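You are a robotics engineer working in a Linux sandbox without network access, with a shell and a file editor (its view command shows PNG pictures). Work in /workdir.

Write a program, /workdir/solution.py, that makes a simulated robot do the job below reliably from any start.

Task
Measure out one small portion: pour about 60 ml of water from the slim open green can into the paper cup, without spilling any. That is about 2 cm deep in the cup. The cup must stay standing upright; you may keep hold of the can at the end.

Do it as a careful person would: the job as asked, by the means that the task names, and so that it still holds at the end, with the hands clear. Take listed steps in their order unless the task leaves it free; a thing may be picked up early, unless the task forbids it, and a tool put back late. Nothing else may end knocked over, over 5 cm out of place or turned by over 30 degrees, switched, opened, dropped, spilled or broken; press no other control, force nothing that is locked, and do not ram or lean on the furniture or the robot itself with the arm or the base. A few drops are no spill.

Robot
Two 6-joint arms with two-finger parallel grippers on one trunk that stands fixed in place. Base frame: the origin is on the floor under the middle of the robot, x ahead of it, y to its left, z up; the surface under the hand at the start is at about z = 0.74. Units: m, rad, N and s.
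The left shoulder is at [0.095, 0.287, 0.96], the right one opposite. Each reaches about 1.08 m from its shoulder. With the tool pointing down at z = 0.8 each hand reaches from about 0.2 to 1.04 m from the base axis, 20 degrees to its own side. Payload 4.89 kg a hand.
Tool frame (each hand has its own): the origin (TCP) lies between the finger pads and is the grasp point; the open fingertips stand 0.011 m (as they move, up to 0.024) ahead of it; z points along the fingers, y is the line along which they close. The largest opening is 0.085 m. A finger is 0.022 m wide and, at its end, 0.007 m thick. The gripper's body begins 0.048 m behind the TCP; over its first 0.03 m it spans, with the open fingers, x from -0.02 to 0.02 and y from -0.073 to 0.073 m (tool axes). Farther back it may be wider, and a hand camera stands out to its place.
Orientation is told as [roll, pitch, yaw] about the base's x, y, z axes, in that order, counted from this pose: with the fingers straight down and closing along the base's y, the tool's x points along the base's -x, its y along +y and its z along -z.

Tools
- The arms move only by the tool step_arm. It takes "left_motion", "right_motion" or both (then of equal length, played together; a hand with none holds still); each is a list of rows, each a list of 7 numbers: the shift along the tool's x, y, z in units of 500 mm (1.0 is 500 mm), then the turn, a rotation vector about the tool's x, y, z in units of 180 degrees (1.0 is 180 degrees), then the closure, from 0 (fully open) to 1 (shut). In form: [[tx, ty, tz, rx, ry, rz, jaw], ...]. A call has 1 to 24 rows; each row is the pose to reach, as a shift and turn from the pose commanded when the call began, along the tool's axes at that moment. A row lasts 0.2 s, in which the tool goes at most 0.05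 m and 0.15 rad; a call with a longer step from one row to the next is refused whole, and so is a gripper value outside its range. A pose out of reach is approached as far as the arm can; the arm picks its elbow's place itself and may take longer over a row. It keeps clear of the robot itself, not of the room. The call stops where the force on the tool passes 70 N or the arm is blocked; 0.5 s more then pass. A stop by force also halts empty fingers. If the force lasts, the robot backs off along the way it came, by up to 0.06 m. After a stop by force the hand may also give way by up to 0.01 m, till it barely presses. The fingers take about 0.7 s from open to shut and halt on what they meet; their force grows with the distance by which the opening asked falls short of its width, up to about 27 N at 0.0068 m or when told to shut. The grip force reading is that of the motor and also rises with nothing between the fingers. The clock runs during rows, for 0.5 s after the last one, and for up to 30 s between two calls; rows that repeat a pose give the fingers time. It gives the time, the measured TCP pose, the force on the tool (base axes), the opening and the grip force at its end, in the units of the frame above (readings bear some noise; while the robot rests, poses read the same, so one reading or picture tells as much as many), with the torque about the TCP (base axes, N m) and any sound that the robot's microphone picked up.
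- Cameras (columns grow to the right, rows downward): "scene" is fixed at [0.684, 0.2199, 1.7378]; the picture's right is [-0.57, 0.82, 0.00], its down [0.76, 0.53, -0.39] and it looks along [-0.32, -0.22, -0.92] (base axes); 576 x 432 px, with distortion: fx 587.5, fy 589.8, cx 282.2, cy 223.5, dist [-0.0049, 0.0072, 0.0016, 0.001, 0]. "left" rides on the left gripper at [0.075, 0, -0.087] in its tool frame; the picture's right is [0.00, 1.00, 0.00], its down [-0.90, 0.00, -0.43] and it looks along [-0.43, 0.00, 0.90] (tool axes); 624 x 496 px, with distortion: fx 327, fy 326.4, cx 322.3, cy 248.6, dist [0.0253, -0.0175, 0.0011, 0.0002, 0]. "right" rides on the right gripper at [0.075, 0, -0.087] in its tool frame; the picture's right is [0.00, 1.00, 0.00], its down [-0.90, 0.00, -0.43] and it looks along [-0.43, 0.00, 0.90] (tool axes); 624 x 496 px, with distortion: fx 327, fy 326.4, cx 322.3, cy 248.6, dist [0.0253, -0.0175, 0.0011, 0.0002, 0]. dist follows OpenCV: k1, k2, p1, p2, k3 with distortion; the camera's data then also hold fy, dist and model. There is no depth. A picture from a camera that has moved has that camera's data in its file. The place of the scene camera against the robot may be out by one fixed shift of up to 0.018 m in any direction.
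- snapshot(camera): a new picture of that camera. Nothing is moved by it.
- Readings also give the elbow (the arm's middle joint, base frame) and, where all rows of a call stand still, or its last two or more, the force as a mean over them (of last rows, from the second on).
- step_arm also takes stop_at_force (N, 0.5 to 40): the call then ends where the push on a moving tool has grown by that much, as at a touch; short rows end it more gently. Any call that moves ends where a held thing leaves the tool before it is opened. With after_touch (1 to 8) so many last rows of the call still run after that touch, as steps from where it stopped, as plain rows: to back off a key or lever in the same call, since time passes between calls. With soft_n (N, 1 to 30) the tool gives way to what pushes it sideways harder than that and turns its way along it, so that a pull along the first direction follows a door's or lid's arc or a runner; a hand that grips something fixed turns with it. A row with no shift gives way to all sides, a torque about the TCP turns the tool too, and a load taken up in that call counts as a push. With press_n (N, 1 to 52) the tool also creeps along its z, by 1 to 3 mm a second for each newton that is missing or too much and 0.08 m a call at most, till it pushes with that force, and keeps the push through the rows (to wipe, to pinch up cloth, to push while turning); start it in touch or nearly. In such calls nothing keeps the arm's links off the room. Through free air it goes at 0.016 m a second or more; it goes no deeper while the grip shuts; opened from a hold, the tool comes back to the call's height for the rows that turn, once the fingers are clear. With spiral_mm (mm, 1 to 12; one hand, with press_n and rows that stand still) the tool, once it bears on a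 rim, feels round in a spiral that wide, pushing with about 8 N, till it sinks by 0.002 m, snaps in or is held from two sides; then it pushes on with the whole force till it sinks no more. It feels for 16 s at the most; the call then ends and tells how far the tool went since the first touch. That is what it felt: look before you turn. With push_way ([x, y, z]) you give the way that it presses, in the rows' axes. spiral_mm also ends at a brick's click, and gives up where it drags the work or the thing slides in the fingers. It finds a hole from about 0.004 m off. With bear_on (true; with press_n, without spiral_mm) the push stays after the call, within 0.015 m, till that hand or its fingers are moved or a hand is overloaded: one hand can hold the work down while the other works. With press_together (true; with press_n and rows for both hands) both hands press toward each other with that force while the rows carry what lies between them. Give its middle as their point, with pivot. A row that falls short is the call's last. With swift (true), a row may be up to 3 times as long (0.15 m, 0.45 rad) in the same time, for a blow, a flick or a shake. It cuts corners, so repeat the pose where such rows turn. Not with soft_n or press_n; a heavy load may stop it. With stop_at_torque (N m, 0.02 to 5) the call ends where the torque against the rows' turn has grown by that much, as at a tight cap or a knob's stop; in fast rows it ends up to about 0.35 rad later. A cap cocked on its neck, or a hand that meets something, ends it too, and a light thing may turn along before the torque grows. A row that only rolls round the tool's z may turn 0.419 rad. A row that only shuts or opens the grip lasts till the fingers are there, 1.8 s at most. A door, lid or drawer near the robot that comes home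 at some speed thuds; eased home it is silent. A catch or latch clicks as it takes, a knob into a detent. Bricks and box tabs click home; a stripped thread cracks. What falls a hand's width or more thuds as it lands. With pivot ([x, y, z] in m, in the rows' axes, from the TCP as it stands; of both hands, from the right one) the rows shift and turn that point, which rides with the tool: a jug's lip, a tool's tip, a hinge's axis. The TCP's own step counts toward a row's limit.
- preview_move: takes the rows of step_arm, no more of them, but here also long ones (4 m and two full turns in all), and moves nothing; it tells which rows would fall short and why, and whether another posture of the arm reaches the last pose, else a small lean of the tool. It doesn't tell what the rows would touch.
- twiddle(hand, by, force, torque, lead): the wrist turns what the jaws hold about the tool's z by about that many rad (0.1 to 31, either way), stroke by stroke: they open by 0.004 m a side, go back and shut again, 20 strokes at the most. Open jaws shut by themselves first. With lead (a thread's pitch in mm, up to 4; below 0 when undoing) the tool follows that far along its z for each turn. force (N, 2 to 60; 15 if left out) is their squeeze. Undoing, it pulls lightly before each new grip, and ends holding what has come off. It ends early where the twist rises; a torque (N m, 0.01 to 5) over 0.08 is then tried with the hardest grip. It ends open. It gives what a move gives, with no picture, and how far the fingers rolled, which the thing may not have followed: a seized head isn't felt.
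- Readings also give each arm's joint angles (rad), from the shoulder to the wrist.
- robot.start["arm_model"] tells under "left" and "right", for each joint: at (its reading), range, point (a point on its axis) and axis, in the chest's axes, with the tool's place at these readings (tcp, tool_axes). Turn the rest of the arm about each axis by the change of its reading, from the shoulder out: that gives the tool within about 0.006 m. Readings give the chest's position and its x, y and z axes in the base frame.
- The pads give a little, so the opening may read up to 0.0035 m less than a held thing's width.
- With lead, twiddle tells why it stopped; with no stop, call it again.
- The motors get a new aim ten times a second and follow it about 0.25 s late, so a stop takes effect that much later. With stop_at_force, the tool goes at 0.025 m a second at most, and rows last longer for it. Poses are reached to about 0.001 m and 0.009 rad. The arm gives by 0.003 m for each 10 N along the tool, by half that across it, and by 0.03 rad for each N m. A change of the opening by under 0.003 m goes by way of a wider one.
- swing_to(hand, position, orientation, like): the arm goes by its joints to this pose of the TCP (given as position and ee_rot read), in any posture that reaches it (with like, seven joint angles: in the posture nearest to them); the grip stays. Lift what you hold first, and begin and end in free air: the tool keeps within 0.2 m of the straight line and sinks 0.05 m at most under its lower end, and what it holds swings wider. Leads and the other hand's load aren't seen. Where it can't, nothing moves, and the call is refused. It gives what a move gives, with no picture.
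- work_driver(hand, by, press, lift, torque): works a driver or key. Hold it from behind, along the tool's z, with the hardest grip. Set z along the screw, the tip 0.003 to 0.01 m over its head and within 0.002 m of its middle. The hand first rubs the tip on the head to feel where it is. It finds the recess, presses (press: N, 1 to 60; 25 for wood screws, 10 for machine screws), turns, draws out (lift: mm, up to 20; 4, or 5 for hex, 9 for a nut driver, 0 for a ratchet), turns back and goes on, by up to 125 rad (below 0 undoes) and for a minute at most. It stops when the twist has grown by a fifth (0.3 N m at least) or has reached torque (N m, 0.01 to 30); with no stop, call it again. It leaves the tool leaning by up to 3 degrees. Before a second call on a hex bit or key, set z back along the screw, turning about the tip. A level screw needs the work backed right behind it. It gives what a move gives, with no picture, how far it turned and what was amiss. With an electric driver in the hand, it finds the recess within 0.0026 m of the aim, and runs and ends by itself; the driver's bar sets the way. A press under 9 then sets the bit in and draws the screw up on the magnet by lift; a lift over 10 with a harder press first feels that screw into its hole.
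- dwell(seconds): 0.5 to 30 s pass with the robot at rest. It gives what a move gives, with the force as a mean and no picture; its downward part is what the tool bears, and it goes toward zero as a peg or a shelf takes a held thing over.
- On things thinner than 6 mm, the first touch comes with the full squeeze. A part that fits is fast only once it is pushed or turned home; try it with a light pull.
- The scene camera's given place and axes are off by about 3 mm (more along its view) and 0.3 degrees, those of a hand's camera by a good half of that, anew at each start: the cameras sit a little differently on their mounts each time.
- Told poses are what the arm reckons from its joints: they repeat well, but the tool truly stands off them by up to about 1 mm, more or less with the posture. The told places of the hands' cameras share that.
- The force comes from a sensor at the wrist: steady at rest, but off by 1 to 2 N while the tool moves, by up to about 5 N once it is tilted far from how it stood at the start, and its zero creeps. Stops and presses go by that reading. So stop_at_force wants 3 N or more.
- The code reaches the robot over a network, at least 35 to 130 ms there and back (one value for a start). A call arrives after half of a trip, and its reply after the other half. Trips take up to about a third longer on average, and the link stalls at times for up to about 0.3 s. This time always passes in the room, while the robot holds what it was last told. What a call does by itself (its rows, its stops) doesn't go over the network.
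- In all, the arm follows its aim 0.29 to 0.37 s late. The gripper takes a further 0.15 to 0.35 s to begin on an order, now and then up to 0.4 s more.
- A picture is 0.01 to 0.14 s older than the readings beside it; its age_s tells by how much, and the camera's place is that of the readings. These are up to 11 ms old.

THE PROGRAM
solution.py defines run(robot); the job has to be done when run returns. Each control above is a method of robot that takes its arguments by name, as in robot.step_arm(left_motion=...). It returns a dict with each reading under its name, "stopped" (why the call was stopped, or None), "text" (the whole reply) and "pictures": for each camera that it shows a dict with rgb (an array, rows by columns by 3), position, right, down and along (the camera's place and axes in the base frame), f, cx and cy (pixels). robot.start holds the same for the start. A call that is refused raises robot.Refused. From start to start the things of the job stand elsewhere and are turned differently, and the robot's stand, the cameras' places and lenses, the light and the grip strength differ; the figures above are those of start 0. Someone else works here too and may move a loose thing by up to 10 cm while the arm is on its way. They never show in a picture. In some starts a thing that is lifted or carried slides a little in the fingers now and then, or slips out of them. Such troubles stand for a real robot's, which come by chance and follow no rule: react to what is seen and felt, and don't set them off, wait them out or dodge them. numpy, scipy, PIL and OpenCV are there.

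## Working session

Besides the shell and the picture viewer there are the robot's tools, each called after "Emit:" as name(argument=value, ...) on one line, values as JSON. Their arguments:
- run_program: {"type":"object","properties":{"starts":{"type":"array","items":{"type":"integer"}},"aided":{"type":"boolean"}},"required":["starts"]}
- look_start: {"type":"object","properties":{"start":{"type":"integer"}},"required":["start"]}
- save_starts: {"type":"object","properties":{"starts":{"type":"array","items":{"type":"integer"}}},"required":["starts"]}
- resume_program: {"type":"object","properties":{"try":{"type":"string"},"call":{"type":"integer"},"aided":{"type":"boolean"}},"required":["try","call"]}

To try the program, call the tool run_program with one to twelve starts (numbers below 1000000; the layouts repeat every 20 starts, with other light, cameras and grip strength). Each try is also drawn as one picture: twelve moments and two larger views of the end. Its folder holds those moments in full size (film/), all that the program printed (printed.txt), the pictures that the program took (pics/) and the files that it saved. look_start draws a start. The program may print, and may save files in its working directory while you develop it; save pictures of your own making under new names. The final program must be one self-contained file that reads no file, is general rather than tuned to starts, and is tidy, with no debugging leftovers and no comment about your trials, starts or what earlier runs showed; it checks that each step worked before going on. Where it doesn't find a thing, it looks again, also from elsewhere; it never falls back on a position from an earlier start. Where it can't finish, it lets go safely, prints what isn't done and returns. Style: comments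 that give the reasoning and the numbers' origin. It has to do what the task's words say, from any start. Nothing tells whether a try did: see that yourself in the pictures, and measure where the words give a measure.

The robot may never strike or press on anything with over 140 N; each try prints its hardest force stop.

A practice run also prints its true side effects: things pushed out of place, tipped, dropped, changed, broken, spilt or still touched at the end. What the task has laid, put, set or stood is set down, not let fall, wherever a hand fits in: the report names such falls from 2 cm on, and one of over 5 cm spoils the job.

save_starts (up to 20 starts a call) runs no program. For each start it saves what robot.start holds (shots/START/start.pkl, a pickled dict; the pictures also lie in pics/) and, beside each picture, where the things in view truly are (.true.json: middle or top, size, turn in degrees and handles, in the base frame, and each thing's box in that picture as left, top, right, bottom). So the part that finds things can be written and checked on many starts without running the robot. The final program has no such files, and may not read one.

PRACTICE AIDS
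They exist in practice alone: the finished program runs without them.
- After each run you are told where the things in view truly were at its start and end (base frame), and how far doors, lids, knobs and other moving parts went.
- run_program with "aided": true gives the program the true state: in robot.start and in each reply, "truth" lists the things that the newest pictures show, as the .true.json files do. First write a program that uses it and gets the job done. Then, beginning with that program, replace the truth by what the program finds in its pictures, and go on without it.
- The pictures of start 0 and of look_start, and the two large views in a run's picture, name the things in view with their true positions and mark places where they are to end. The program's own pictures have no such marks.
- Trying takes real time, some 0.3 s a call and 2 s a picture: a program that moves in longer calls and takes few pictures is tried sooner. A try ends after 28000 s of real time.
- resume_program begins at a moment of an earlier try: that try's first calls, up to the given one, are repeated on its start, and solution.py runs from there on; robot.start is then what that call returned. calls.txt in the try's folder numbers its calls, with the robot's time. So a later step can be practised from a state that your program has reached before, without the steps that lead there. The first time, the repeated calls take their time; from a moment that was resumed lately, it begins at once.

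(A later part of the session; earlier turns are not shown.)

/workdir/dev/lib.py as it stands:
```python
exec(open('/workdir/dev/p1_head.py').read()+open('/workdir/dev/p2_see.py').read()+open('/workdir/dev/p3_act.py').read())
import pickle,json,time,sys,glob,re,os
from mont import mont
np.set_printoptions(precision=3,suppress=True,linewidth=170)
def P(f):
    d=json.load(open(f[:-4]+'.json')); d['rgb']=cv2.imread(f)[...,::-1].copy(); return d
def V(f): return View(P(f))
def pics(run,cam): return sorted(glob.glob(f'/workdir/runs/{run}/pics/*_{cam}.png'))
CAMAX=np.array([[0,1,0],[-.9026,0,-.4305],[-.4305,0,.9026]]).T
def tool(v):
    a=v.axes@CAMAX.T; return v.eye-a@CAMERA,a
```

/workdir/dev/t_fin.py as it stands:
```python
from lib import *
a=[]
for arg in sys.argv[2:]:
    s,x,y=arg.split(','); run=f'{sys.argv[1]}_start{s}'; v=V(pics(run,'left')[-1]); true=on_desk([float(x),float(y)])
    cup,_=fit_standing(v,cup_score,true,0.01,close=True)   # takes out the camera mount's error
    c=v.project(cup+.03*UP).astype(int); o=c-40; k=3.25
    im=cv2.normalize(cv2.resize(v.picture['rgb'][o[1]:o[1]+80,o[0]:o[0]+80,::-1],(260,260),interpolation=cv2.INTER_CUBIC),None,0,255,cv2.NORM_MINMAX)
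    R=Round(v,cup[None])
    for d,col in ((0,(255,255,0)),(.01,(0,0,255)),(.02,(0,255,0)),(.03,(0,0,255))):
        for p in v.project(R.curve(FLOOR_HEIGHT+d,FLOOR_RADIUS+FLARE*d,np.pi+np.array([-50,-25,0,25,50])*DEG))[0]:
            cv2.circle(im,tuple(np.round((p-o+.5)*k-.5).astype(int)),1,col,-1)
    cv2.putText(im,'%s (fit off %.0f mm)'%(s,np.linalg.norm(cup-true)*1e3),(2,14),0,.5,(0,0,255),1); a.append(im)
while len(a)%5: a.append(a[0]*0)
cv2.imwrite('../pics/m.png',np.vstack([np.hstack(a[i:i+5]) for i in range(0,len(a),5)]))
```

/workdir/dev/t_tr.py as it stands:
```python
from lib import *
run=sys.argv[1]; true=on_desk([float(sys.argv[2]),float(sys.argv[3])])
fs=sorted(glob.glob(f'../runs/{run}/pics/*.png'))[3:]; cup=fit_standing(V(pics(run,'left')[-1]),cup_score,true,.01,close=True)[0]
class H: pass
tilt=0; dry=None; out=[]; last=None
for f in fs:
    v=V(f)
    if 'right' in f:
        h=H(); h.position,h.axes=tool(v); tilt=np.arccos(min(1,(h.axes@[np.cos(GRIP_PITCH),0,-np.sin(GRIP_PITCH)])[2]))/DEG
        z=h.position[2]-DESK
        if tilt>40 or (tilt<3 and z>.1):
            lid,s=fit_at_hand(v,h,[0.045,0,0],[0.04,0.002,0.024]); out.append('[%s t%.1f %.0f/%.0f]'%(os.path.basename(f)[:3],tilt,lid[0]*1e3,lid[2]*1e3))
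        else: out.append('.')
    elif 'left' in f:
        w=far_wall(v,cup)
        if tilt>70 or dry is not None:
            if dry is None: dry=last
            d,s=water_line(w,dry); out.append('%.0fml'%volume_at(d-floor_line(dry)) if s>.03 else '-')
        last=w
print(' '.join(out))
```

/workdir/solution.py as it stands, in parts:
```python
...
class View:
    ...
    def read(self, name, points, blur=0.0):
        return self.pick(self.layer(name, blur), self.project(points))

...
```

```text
truly, at the end (base frame, m): open slim can middle [0.406, 0.024, 0.861], turned -114.0 degrees; paper cup middle [0.226, 0.085, 0.796], turned -175.0 degrees; control key middle [0.541, 0.116, 0.754], slid to 0.0 (shut 0.0, open 0.003); function key middle [0.561, 0.102, 0.754], slid to 0.0 (shut 0.0, open 0.003); shift key middle [0.56, 0.126, 0.755], slid to 0.0 (shut 0.0, open 0.003); alt key middle [0.58, 0.089, 0.754], slid to 0.0 (shut 0.0, open 0.003); back sanitizer bottle pump middle [0.529, 0.42, 0.942], slid to -0.0 (shut 0.0, open 0.013); letter z key middle [0.585, 0.109, 0.755], slid to 0.0 (shut 0.0, open 0.003); caps key middle [0.566, 0.144, 0.756], slid to 0.0 (shut 0.0, open 0.003); letter x key middle [0.601, 0.098, 0.755], slid to 0.0 (shut 0.0, open 0.003); letter a key middle [0.588, 0.13, 0.756], slid to 0.0 (shut 0.0, open 0.003); front sanitizer bottle pump middle [0.5, 0.511, 0.95], slid to -0.0 (shut 0.0, open 0.013); tab key middle [0.575, 0.161, 0.757], slid to 0.0 (shut 0.0, open 0.003); letter s key middle [0.604, 0.119, 0.756], slid to 0.0 (shut 0.0, open 0.003); letter c key middle [0.617, 0.087, 0.755], slid to 0.0 (shut 0.0, open 0.003); letter q key middle [0.595, 0.148, 0.757], slid to 0.0 (shut 0.0, open 0.003)
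truly, parts that move: back sanitizer bottle pump slides from 0 (shut) to 13 (open) mm: -0 at the start, -0 to -0 on the way, -0 at the end; front sanitizer bottle pump slides from 0 (shut) to 13 (open) mm: -0 at the start, -0 to -0 on the way, -0 at the end; chair left armrest slides from 0 (shut) to 70 (open) mm: 65 at the start, 65 to 65 on the way, 65 at the end; escape key slides from 0 (shut) to 3 (open) mm: 0 at the start, 0 to 0 on the way, 0 at the end; tick key slides from 0 (shut) to 3 (open) mm: 0 at the start, 0 to 0 on the way, 0 at the end; function one key slides from 0 (shut) to 3 (open) mm: 0 at the start, 0 to 0 on the way, 0 at the end; one key slides from 0 (shut) to 3 (open) mm: 0 at the start, 0 to 0 on the way, 0 at the end; tab key slides from 0 (shut) to 3 (open) mm: 0 at the start, 0 to 0 on the way, 0 at the end
Poured about 58 ml, going by the water line.

start 147: the program ran to its end; ended at 147 s after 106 calls; force stops 0; side effects: none; picture: runs/029_start147/film.png
truly, at the start (base frame, m): open slim can middle [0.664, -0.03, 0.817], turned -143.0 degrees; paper cup middle [0.432, 0.165, 0.796], turned -101.0 degrees; back sanitizer bottle pump middle [0.529, 0.42, 0.942], slid to -0.0 (shut 0.0, open 0.013); front sanitizer bottle pump middle [0.5, 0.511, 0.95], slid to -0.0 (shut 0.0, open 0.013); space key middle [0.639, 0.049, 0.754], slid to 0.0 (shut 0.0, open 0.003); second alt key middle [0.698, 0.009, 0.754], slid to 0.0 (shut 0.0, open 0.003); system key middle [0.718, -0.005, 0.754], slid to 0.0 (shut 0.0, open 0.003); letter n key middle [0.664, 0.055, 0.755], slid to 0.0 (shut 0.0, open 0.003); letter m key middle [0.679, 0.044, 0.755], slid to 0.0 (shut 0.0, open 0.003); letter b key middle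 [0.648, 0.066, 0.755], slid to 0.0 (shut 0.0, open 0.003); comma key middle [0.695, 0.034, 0.755], slid to 0.0 (shut 0.0, open 0.003); menu key middle [0.737, -0.018, 0.754], slid to 0.0 (shut 0.0, open 0.003); alt key middle [0.58, 0.089, 0.754], slid to 0.0 (shut 0.0, open 0.003); letter v key middle [0.632, 0.076, 0.755], slid to 0.0 (shut 0.0, open 0.003); point key middle [0.711, 0.023, 0.755], slid to 0.0 (shut 0.0, open 0.003); back sanitizer bottle middle [0.533, 0.421, 0.831], turned -160.0 degrees
truly, at the end (base frame, m): open slim can middle [0.55, 0.017, 0.858], turned -148.0 degrees; paper cup middle [0.432, 0.165, 0.796], turned -101.0 degrees; alt key middle [0.58, 0.089, 0.754], slid to 0.0 (shut 0.0, open 0.003); function key middle [0.561, 0.102, 0.754], slid to 0.0 (shut 0.0, open 0.003); letter x key middle [0.601, 0.098, 0.755], slid to 0.0 (shut 0.0, open 0.003); space key middle [0.639, 0.049, 0.754], slid to 0.0 (shut 0.0, open 0.003); letter c key middle [0.617, 0.087, 0.755], slid to 0.0 (shut 0.0, open 0.003); letter z key middle [0.585, 0.109, 0.755], slid to 0.0 (shut 0.0, open 0.003); letter v key middle [0.632, 0.076, 0.755], slid to 0.0 (shut 0.0, open 0.003); control key middle [0.541, 0.116, 0.754], slid to 0.0 (shut 0.0, open 0.003); letter b key middle [0.648, 0.066, 0.755], slid to 0.0 (shut 0.0, open 0.003); shift key middle [0.56, 0.126, 0.755], slid to 0.0 (shut 0.0, open 0.003); letter d key middle [0.619, 0.108, 0.756], slid to 0.0 (shut 0.0, open 0.003); letter s key middle [0.604, 0.119, 0.756], slid to 0.0 (shut 0.0, open 0.003); letter f key middle [0.635, 0.097, 0.756], slid to 0.0 (shut 0.0, open 0.003); letter a key middle [0.588, 0.13, 0.756], slid to 0.0 (shut 0.0, open 0.003)
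truly, parts that move: back sanitizer bottle pump slides from 0 (shut) to 13 (open) mm: -0 at the start, -0 to -0 on the way, -0 at the end; front sanitizer bottle pump slides from 0 (shut) to 13 (open) mm: -0 at the start, -0 to -0 on the way, -0 at the end; space key slides from 0 (shut) to 3 (open) mm: 0 at the start, 0 to 0 on the way, 0 at the end; second alt key slides from 0 (shut) to 3 (open) mm: 0 at the start, 0 to 0 on the way, 0 at the end; system key slides from 0 (shut) to 3 (open) mm: 0 at the start, 0 to 0 on the way, 0 at the end; letter n key slides from 0 (shut) to 3 (open) mm: 0 at the start, 0 to 0 on the way, 0 at the end; letter m key slides from 0 (shut) to 3 (open) mm: 0 at the start, 0 to 0 on the way, 0 at the end; letter b key slides from 0 (shut) to 3 (open) mm: 0 at the start, 0 to 0 on the way, 0 at the end
Poured about 55 ml, going by the water line.

start 148: the program ran to its end; ended at 164 s after 122 calls; force stops 0; side effects: none; picture: runs/029_start148/film.png
truly, at the start (base frame, m): open slim can middle [0.664, -0.08, 0.817], turned -143.0 degrees; paper cup middle [0.262, 0.083, 0.796], turned -120.0 degrees; back sanitizer bottle pump middle [0.529, 0.37, 0.942], slid to -0.0 (shut 0.0, open 0.013); front sanitizer bottle pump middle [0.5, 0.461, 0.95], slid to -0.0 (shut 0.0, open 0.013); back sanitizer bottle middle [0.533, 0.371, 0.831], turned -160.0 degrees
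truly, at the end (base frame, m): open slim can middle [0.43, -0.012, 0.86], turned -125.0 degrees; paper cup middle [0.262, 0.083, 0.796], turned -120.0 degrees; control key middle [0.541, 0.066, 0.754], slid to 0.0 (shut 0.0, open 0.003); function key middle [0.561, 0.052, 0.754], slid to 0.0 (shut 0.0, open 0.003); shift key middle [0.56, 0.076, 0.755], slid to 0.0 (shut 0.0, open 0.003); alt key middle [0.58, 0.039, 0.754], slid to 0.0 (shut 0.0, open 0.003); letter z key middle [0.585, 0.059, 0.755], slid to 0.0 (shut 0.0, open 0.003); caps key middle [0.566, 0.094, 0.756], slid to 0.0 (shut 0.0, open 0.003); letter x key middle [0.601, 0.048, 0.755], slid to 0.0 (shut 0.0, open 0.003); letter a key middle [0.588, 0.08, 0.756], slid to 0.0 (shut 0.0, open 0.003); front sanitizer bottle pump middle [0.5, 0.461, 0.95], slid to -0.0 (shut 0.0, open 0.013); tab key middle [0.575, 0.111, 0.757], slid to 0.0 (shut 0.0, open 0.003); letter s key middle [0.604, 0.069, 0.756], slid to 0.0 (shut 0.0, open 0.003); letter c key middle [0.617, 0.037, 0.755], slid to 0.0 (shut 0.0, open 0.003); letter q key middle [0.595, 0.098, 0.757], slid to 0.0 (shut 0.0, open 0.003); back sanitizer bottle pump middle [0.529, 0.37, 0.942], slid to -0.0 (shut 0.0, open 0.013)
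truly, parts that move: back sanitizer bottle pump slides from 0 (shut) to 13 (open) mm: -0 at the start, -0 to -0 on the way, -0 at the end; front sanitizer bottle pump slides from 0 (shut) to 13 (open) mm: -0 at the start, -0 to -0 on the way, -0 at the end; space key slides from 0 (shut) to 3 (open) mm: 0 at the start, 0 to 0 on the way, 0 at the end; second alt key slides from 0 (shut) to 3 (open) mm: 0 at the start, 0 to 0 on the way, 0 at the end; system key slides from 0 (shut) to 3 (open) mm: 0 at the start, 0 to 0 on the way, 0 at the end; letter n key slides from 0 (shut) to 3 (open) mm: 0 at the start, 0 to 0 on the way, 0 at the end; letter m key slides from 0 (shut) to 3 (open) mm: 0 at the start, 0 to 0 on the way, 0 at the end; letter b key slides from 0 (shut) to 3 (open) mm: 0 at the start, 0 to 0 on the way, 0 at the end
Poured about 58 ml, going by the water line.

start 152: the program ran to its end; ended at 136 s after 108 calls; force stops 0; side effects: none; picture: runs/029_start152/film.png
truly, at the start (base frame, m): open slim can middle [0.664, -0.03, 0.817], turned -143.0 degrees; paper cup middle [0.402, 0.25, 0.796], turned 99.0 degrees; front sanitizer bottle pump middle [0.5, 0.511, 0.95], slid to -0.0 (shut 0.0, open 0.013); back sanitizer bottle pump middle [0.529, 0.42, 0.942], slid to -0.0 (shut 0.0, open 0.013); back sanitizer bottle middle [0.533, 0.421, 0.831], turned -160.0 degrees; front sanitizer bottle middle [0.497, 0.509, 0.835], turned 172.0 degrees; acrylic pen tray middle [0.748, 0.444, 0.764], turned -157.0 degrees; marker cap middle [0.53, 0.319, 0.75], turned 46.0 degrees; marker middle [0.564, 0.285, 0.749], turned 46.0 degrees
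truly, at the end (base frame, m): open slim can middle [0.486, 0.084, 0.857], turned -153.0 degrees; paper cup middle [0.402, 0.25, 0.796], turned 99.0 degrees; control key middle [0.541, 0.116, 0.754], slid to 0.0 (shut 0.0, open 0.003); function key middle [0.561, 0.102, 0.754], slid to 0.0 (shut 0.0, open 0.003); shift key middle [0.56, 0.126, 0.755], slid to 0.0 (shut 0.0, open 0.003); alt key middle [0.58, 0.089, 0.754], slid to 0.0 (shut 0.0, open 0.003); caps key middle [0.566, 0.144, 0.756], slid to 0.0 (shut 0.0, open 0.003); letter z key middle [0.585, 0.109, 0.755], slid to 0.0 (shut 0.0, open 0.003); letter a key middle [0.588, 0.13, 0.756], slid to 0.0 (shut 0.0, open 0.003); letter x key middle [0.601, 0.098, 0.755], slid to 0.0 (shut 0.0, open 0.003); tab key middle [0.575, 0.161, 0.757], slid to 0.0 (shut 0.0, open 0.003); letter s key middle [0.604, 0.119, 0.756], slid to 0.0 (shut 0.0, open 0.003); letter q key middle [0.595, 0.148, 0.757], slid to 0.0 (shut 0.0, open 0.003); letter c key middle [0.617, 0.087, 0.755], slid to 0.0 (shut 0.0, open 0.003); tick key middle [0.582, 0.18, 0.758], slid to 0.0 (shut 0.0, open 0.003); letter w key middle [0.61, 0.137, 0.757], slid to 0.0 (shut 0.0, open 0.003)
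truly, parts that move: front sanitizer bottle pump slides from 0 (shut) to 13 (open) mm: -0 at the start, -0 to -0 on the way, -0 at the end; back sanitizer bottle pump slides from 0 (shut) to 13 (open) mm: -0 at the start, -0 to -0 on the way, -0 at the end; second alt key slides from 0 (shut) to 3 (open) mm: 0 at the start, 0 to 0 on the way, 0 at the end; system key slides from 0 (shut) to 3 (open) mm: 0 at the start, 0 to 0 on the way, 0 at the end; space key slides from 0 (shut) to 3 (open) mm: 0 at the start, 0 to 0 on the way, 0 at the end; menu key slides from 0 (shut) to 3 (open) mm: 0 at the start, 0 to 0 on the way, 0 at the end; chair left armrest slides from 0 (shut) to 70 (open) mm: 65 at the start, 65 to 65 on the way, 65 at the end; comma key slides from 0 (shut) to 3 (open) mm: 0 at the start, 0 to 0 on the way, 0 at the end
Poured about 58 ml, going by the water line.

start 156: the program ran to its end; ended at 143 s after 103 calls; force stops 0; side effects: none; picture: runs/029_start156/film.png
truly, at the start (base frame, m): open slim can middle [0.664, -0.079, 0.817], turned -143.0 degrees; paper cup middle [0.34, 0.028, 0.796], turned -18.0 degrees; back sanitizer bottle pump middle [0.529, 0.37, 0.942], slid to -0.0 (shut 0.0, open 0.013); front sanitizer bottle pump middle [0.5, 0.462, 0.95], slid to -0.0 (shut 0.0, open 0.013); chair left armrest middle [0.495, -0.454, 0.752], slid to 0.065 (shut 0.0, open 0.07); back sanitizer bottle middle [0.532, 0.372, 0.831], turned -160.0 degrees; escape key middle [0.594, 0.148, 0.759], slid to 0.0 (shut 0.0, open 0.003); tick key middle [0.582, 0.13, 0.758], slid to 0.0 (shut 0.0, open 0.003); mouse pad middle [0.845, -0.343, 0.741], turned -71.0 degrees; tab key middle [0.575, 0.112, 0.757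], slid to 0.0 (shut 0.0, open 0.003); one key middle [0.597, 0.119, 0.758], slid to 0.0 (shut 0.0, open 0.003); left mouse button middle [0.881, -0.265, 0.773], slid to 0.0 (shut 0.0, open 0.001); caps key middle [0.566, 0.094, 0.756], slid to 0.0 (shut 0.0, open 0.003); function one key middle [0.626, 0.127, 0.759], slid to 0.0 (shut 0.0, open 0.003); letter q key middle [0.595, 0.098, 0.757], slid to 0.0 (shut 0.0, open 0.003); two key middle [0.613, 0.108, 0.758], slid to 0.0 (shut 0.0, open 0.003)
truly, at the end (base frame, m): open slim can middle [0.466, -0.114, 0.858], turned -145.0 degrees; paper cup middle [0.34, 0.028, 0.796], turned -18.0 degrees; front sanitizer bottle pump middle [0.5, 0.462, 0.95], slid to -0.0 (shut 0.0, open 0.013); alt key middle [0.58, 0.039, 0.754], slid to 0.0 (shut 0.0, open 0.003); function key middle [0.561, 0.052, 0.754], slid to 0.0 (shut 0.0, open 0.003); control key middle [0.541, 0.066, 0.754], slid to 0.0 (shut 0.0, open 0.003); back sanitizer bottle pump middle [0.529, 0.37, 0.942], slid to -0.0 (shut 0.0, open 0.013); space key middle [0.639, -0.001, 0.754], slid to 0.0 (shut 0.0, open 0.003); letter z key middle [0.585, 0.059, 0.755], slid to 0.0 (shut 0.0, open 0.003); letter x key middle [0.601, 0.048, 0.755], slid to 0.0 (shut 0.0, open 0.003); shift key middle [0.56, 0.076, 0.755], slid to 0.0 (shut 0.0, open 0.003); letter c key middle [0.617, 0.037, 0.755], slid to 0.0 (shut 0.0, open 0.003); letter v key middle [0.632, 0.027, 0.755], slid to 0.0 (shut 0.0, open 0.003); letter b key middle [0.648, 0.016, 0.755], slid to 0.0 (shut 0.0, open 0.003); letter a key middle [0.588, 0.08, 0.756], slid to 0.0 (shut 0.0, open 0.003); letter s key middle [0.604, 0.069, 0.756], slid to 0.0 (shut 0.0, open 0.003)
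truly, parts that move: back sanitizer bottle pump slides from 0 (shut) to 13 (open) mm: -0 at the start, -0 to -0 on the way, -0 at the end; front sanitizer bottle pump slides from 0 (shut) to 13 (open) mm: -0 at the start, -0 to -0 on the way, -0 at the end; chair left armrest slides from 0 (shut) to 70 (open) mm: 65 at the start, 65 to 65 on the way, 65 at the end; escape key slides from 0 (shut) to 3 (open) mm: 0 at the start, 0 to 0 on the way, 0 at the end; tick key slides from 0 (shut) to 3 (open) mm: 0 at the start, 0 to 0 on the way, 0 at the end; tab key slides from 0 (shut) to 3 (open) mm: 0 at the start, 0 to 0 on the way, 0 at the end; one key slides from 0 (shut) to 3 (open) mm: 0 at the start, 0 to 0 on the way, 0 at the end; left mouse button slides from 0 (shut) to 1 (open) mm: 0 at the start, 0 to 0 on the way, 0 at the end
Poured about 58 ml, going by the water line.

start 159: the program ran to its end; ended at 209 s after 155 calls; force stops 0; side effects: none; picture: runs/029_start159/film.png
truly, at the start (base frame, m): open slim can middle [0.714, -0.029, 0.817], turned -143.0 degrees; paper cup middle [0.392, 0.318, 0.796], turned 157.0 degrees; back sanitizer bottle pump middle [0.579, 0.42, 0.942], slid to -0.0 (shut 0.0, open 0.013); front sanitizer bottle pump middle [0.55, 0.512, 0.95], slid to -0.0 (shut 0.0, open 0.013); back sanitizer bottle middle [0.582, 0.422, 0.831], turned -160.0 degrees; front sanitizer bottle middle [0.547, 0.509, 0.835], turned 172.0 degrees; marker cap middle [0.58, 0.319, 0.75], turned 46.0 degrees; marker middle [0.613, 0.285, 0.749], turned 46.0 degrees; acrylic pen tray middle [0.798, 0.444, 0.764], turned -157.0 degrees; escape key middle [0.644, 0.198, 0.759], slid to 0.0 (shut 0.0, open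 0.003); plastic fork middle [0.686, 0.238, 0.744], turned 139.0 degrees; tick key middle [0.632, 0.18, 0.758], slid to 0.0 (shut 0.0, open 0.003); function one key middle [0.676, 0.177, 0.759], slid to 0.0 (shut 0.0, open 0.003); one key middle [0.647, 0.169, 0.758], slid to 0.0 (shut 0.0, open 0.003); tab key middle [0.625, 0.162, 0.757], slid to 0.0 (shut 0.0, open 0.003); function two key middle [0.691, 0.166, 0.759], slid to 0.0 (shut 0.0, open 0.003)
truly, at the end (base frame, m): open slim can middle [0.504, 0.167, 0.857], turned -144.0 degrees; paper cup middle [0.392, 0.318, 0.796], turned 157.0 degrees; control key middle [0.591, 0.116, 0.754], slid to 0.0 (shut 0.0, open 0.003); caps key middle [0.616, 0.144, 0.756], slid to 0.0 (shut 0.0, open 0.003); shift key middle [0.61, 0.126, 0.755], slid to 0.0 (shut 0.0, open 0.003); tab key middle [0.625, 0.162, 0.757], slid to 0.0 (shut 0.0, open 0.003); tick key middle [0.632, 0.18, 0.758], slid to 0.0 (shut 0.0, open 0.003); function key middle [0.611, 0.102, 0.754], slid to 0.0 (shut 0.0, open 0.003); letter a key middle [0.638, 0.13, 0.756], slid to 0.0 (shut 0.0, open 0.003); escape key middle [0.644, 0.198, 0.759], slid to 0.0 (shut 0.0, open 0.003); letter q key middle [0.645, 0.148, 0.757], slid to 0.0 (shut 0.0, open 0.003); one key middle [0.647, 0.169, 0.758], slid to 0.0 (shut 0.0, open 0.003); letter z key middle [0.635, 0.109, 0.755], slid to 0.0 (shut 0.0, open 0.003); alt key middle [0.63, 0.089, 0.754], slid to 0.0 (shut 0.0, open 0.003); two key middle [0.663, 0.158, 0.758], slid to 0.0 (shut 0.0, open 0.003); letter s key middle [0.654, 0.119, 0.756], slid to 0.0 (shut 0.0, open 0.003)
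truly, parts that move: back sanitizer bottle pump slides from 0 (shut) to 13 (open) mm: -0 at the start, -0 to -0 on the way, -0 at the end; front sanitizer bottle pump slides from 0 (shut) to 13 (open) mm: -0 at the start, -0 to -0 on the way, -0 at the end; escape key slides from 0 (shut) to 3 (open) mm: 0 at the start, 0 to 0 on the way, 0 at the end; tick key slides from 0 (shut) to 3 (open) mm: 0 at the start, 0 to 0 on the way, 0 at the end; function one key slides from 0 (shut) to 3 (open) mm: 0 at the start, 0 to 0 on the way, 0 at the end; one key slides from 0 (shut) to 3 (open) mm: 0 at the start, 0 to 0 on the way, 0 at the end; tab key slides from 0 (shut) to 3 (open) mm: 0 at the start, 0 to 0 on the way, 0 at the end; function two key slides from 0 (shut) to 3 (open) mm: 0 at the start, 0 to 0 on the way, 0 at the end
The can slid in the fingers; standing it down.
Poured about 55 ml, going by the water line.
```

```bash
cd /workdir/dev; python3 t_fin.py 029 154,.236,.267 174,.236,.267 140,.428,.154 141,.437,.236 143,.39,-.059 145,.414,.231 146,.226,.085 147,.432,.165 148,.262,.083 152,.402,.25 156,.34,.028 159,.392,.318; python3 t_tr.py 029_start159 .392 .318; wc -l /workdir/solution.py; python3 -c "import ast;ast.parse(open('/workdir/solution.py').read());print('ok')"; grep -n "open(\|imwrite\|pickle\|truth" /workdir/solution.py
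```

```text
. . . . . . . [035 t0.0 60/-5] [043 t0.4 60/-5] [046 t0.0 60/-5] [050 t0.0 60/-5] [053 t0.5 59/-7] [056 t0.0 59/-7] [060 t0.1 59/-7] [063 t0.0 59/-7] [068 t60.2 60/-8] . . . . . . [098 t0.5 74/-8] [106 t0.6 74/-8] [110 t0.5 74/-8] [114 t58.8 74/-9] [117 t58.7 74/-10] [121 t73.4 74/-10] [123 t74.4 75/-10] - [128 t75.4 74/-10] - [132 t76.4 74/-10] - [137 t77.6 74/-10] - [141 t78.5 74/-9] - [146 t79.4 74/-10] 1ml [150 t80.4 75/-10] 3ml [155 t81.2 74/-9] 27ml 26ml [162 t82.3 74/-9] 45ml 48ml 48ml [171 t82.7 75/-9] 53ml 56ml 55ml [182 t0.8 74/-8]
909 /workdir/solution.py
ok
```

View /workdir/pics/m.png

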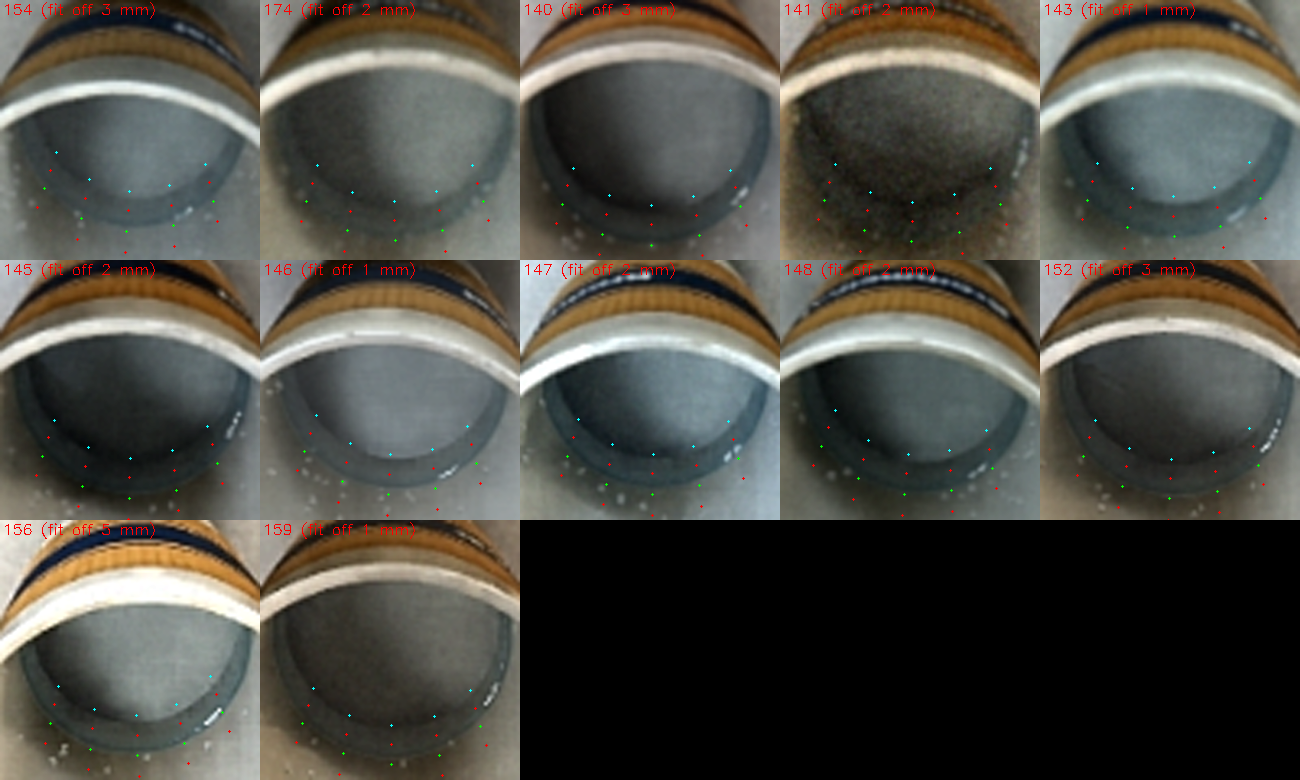

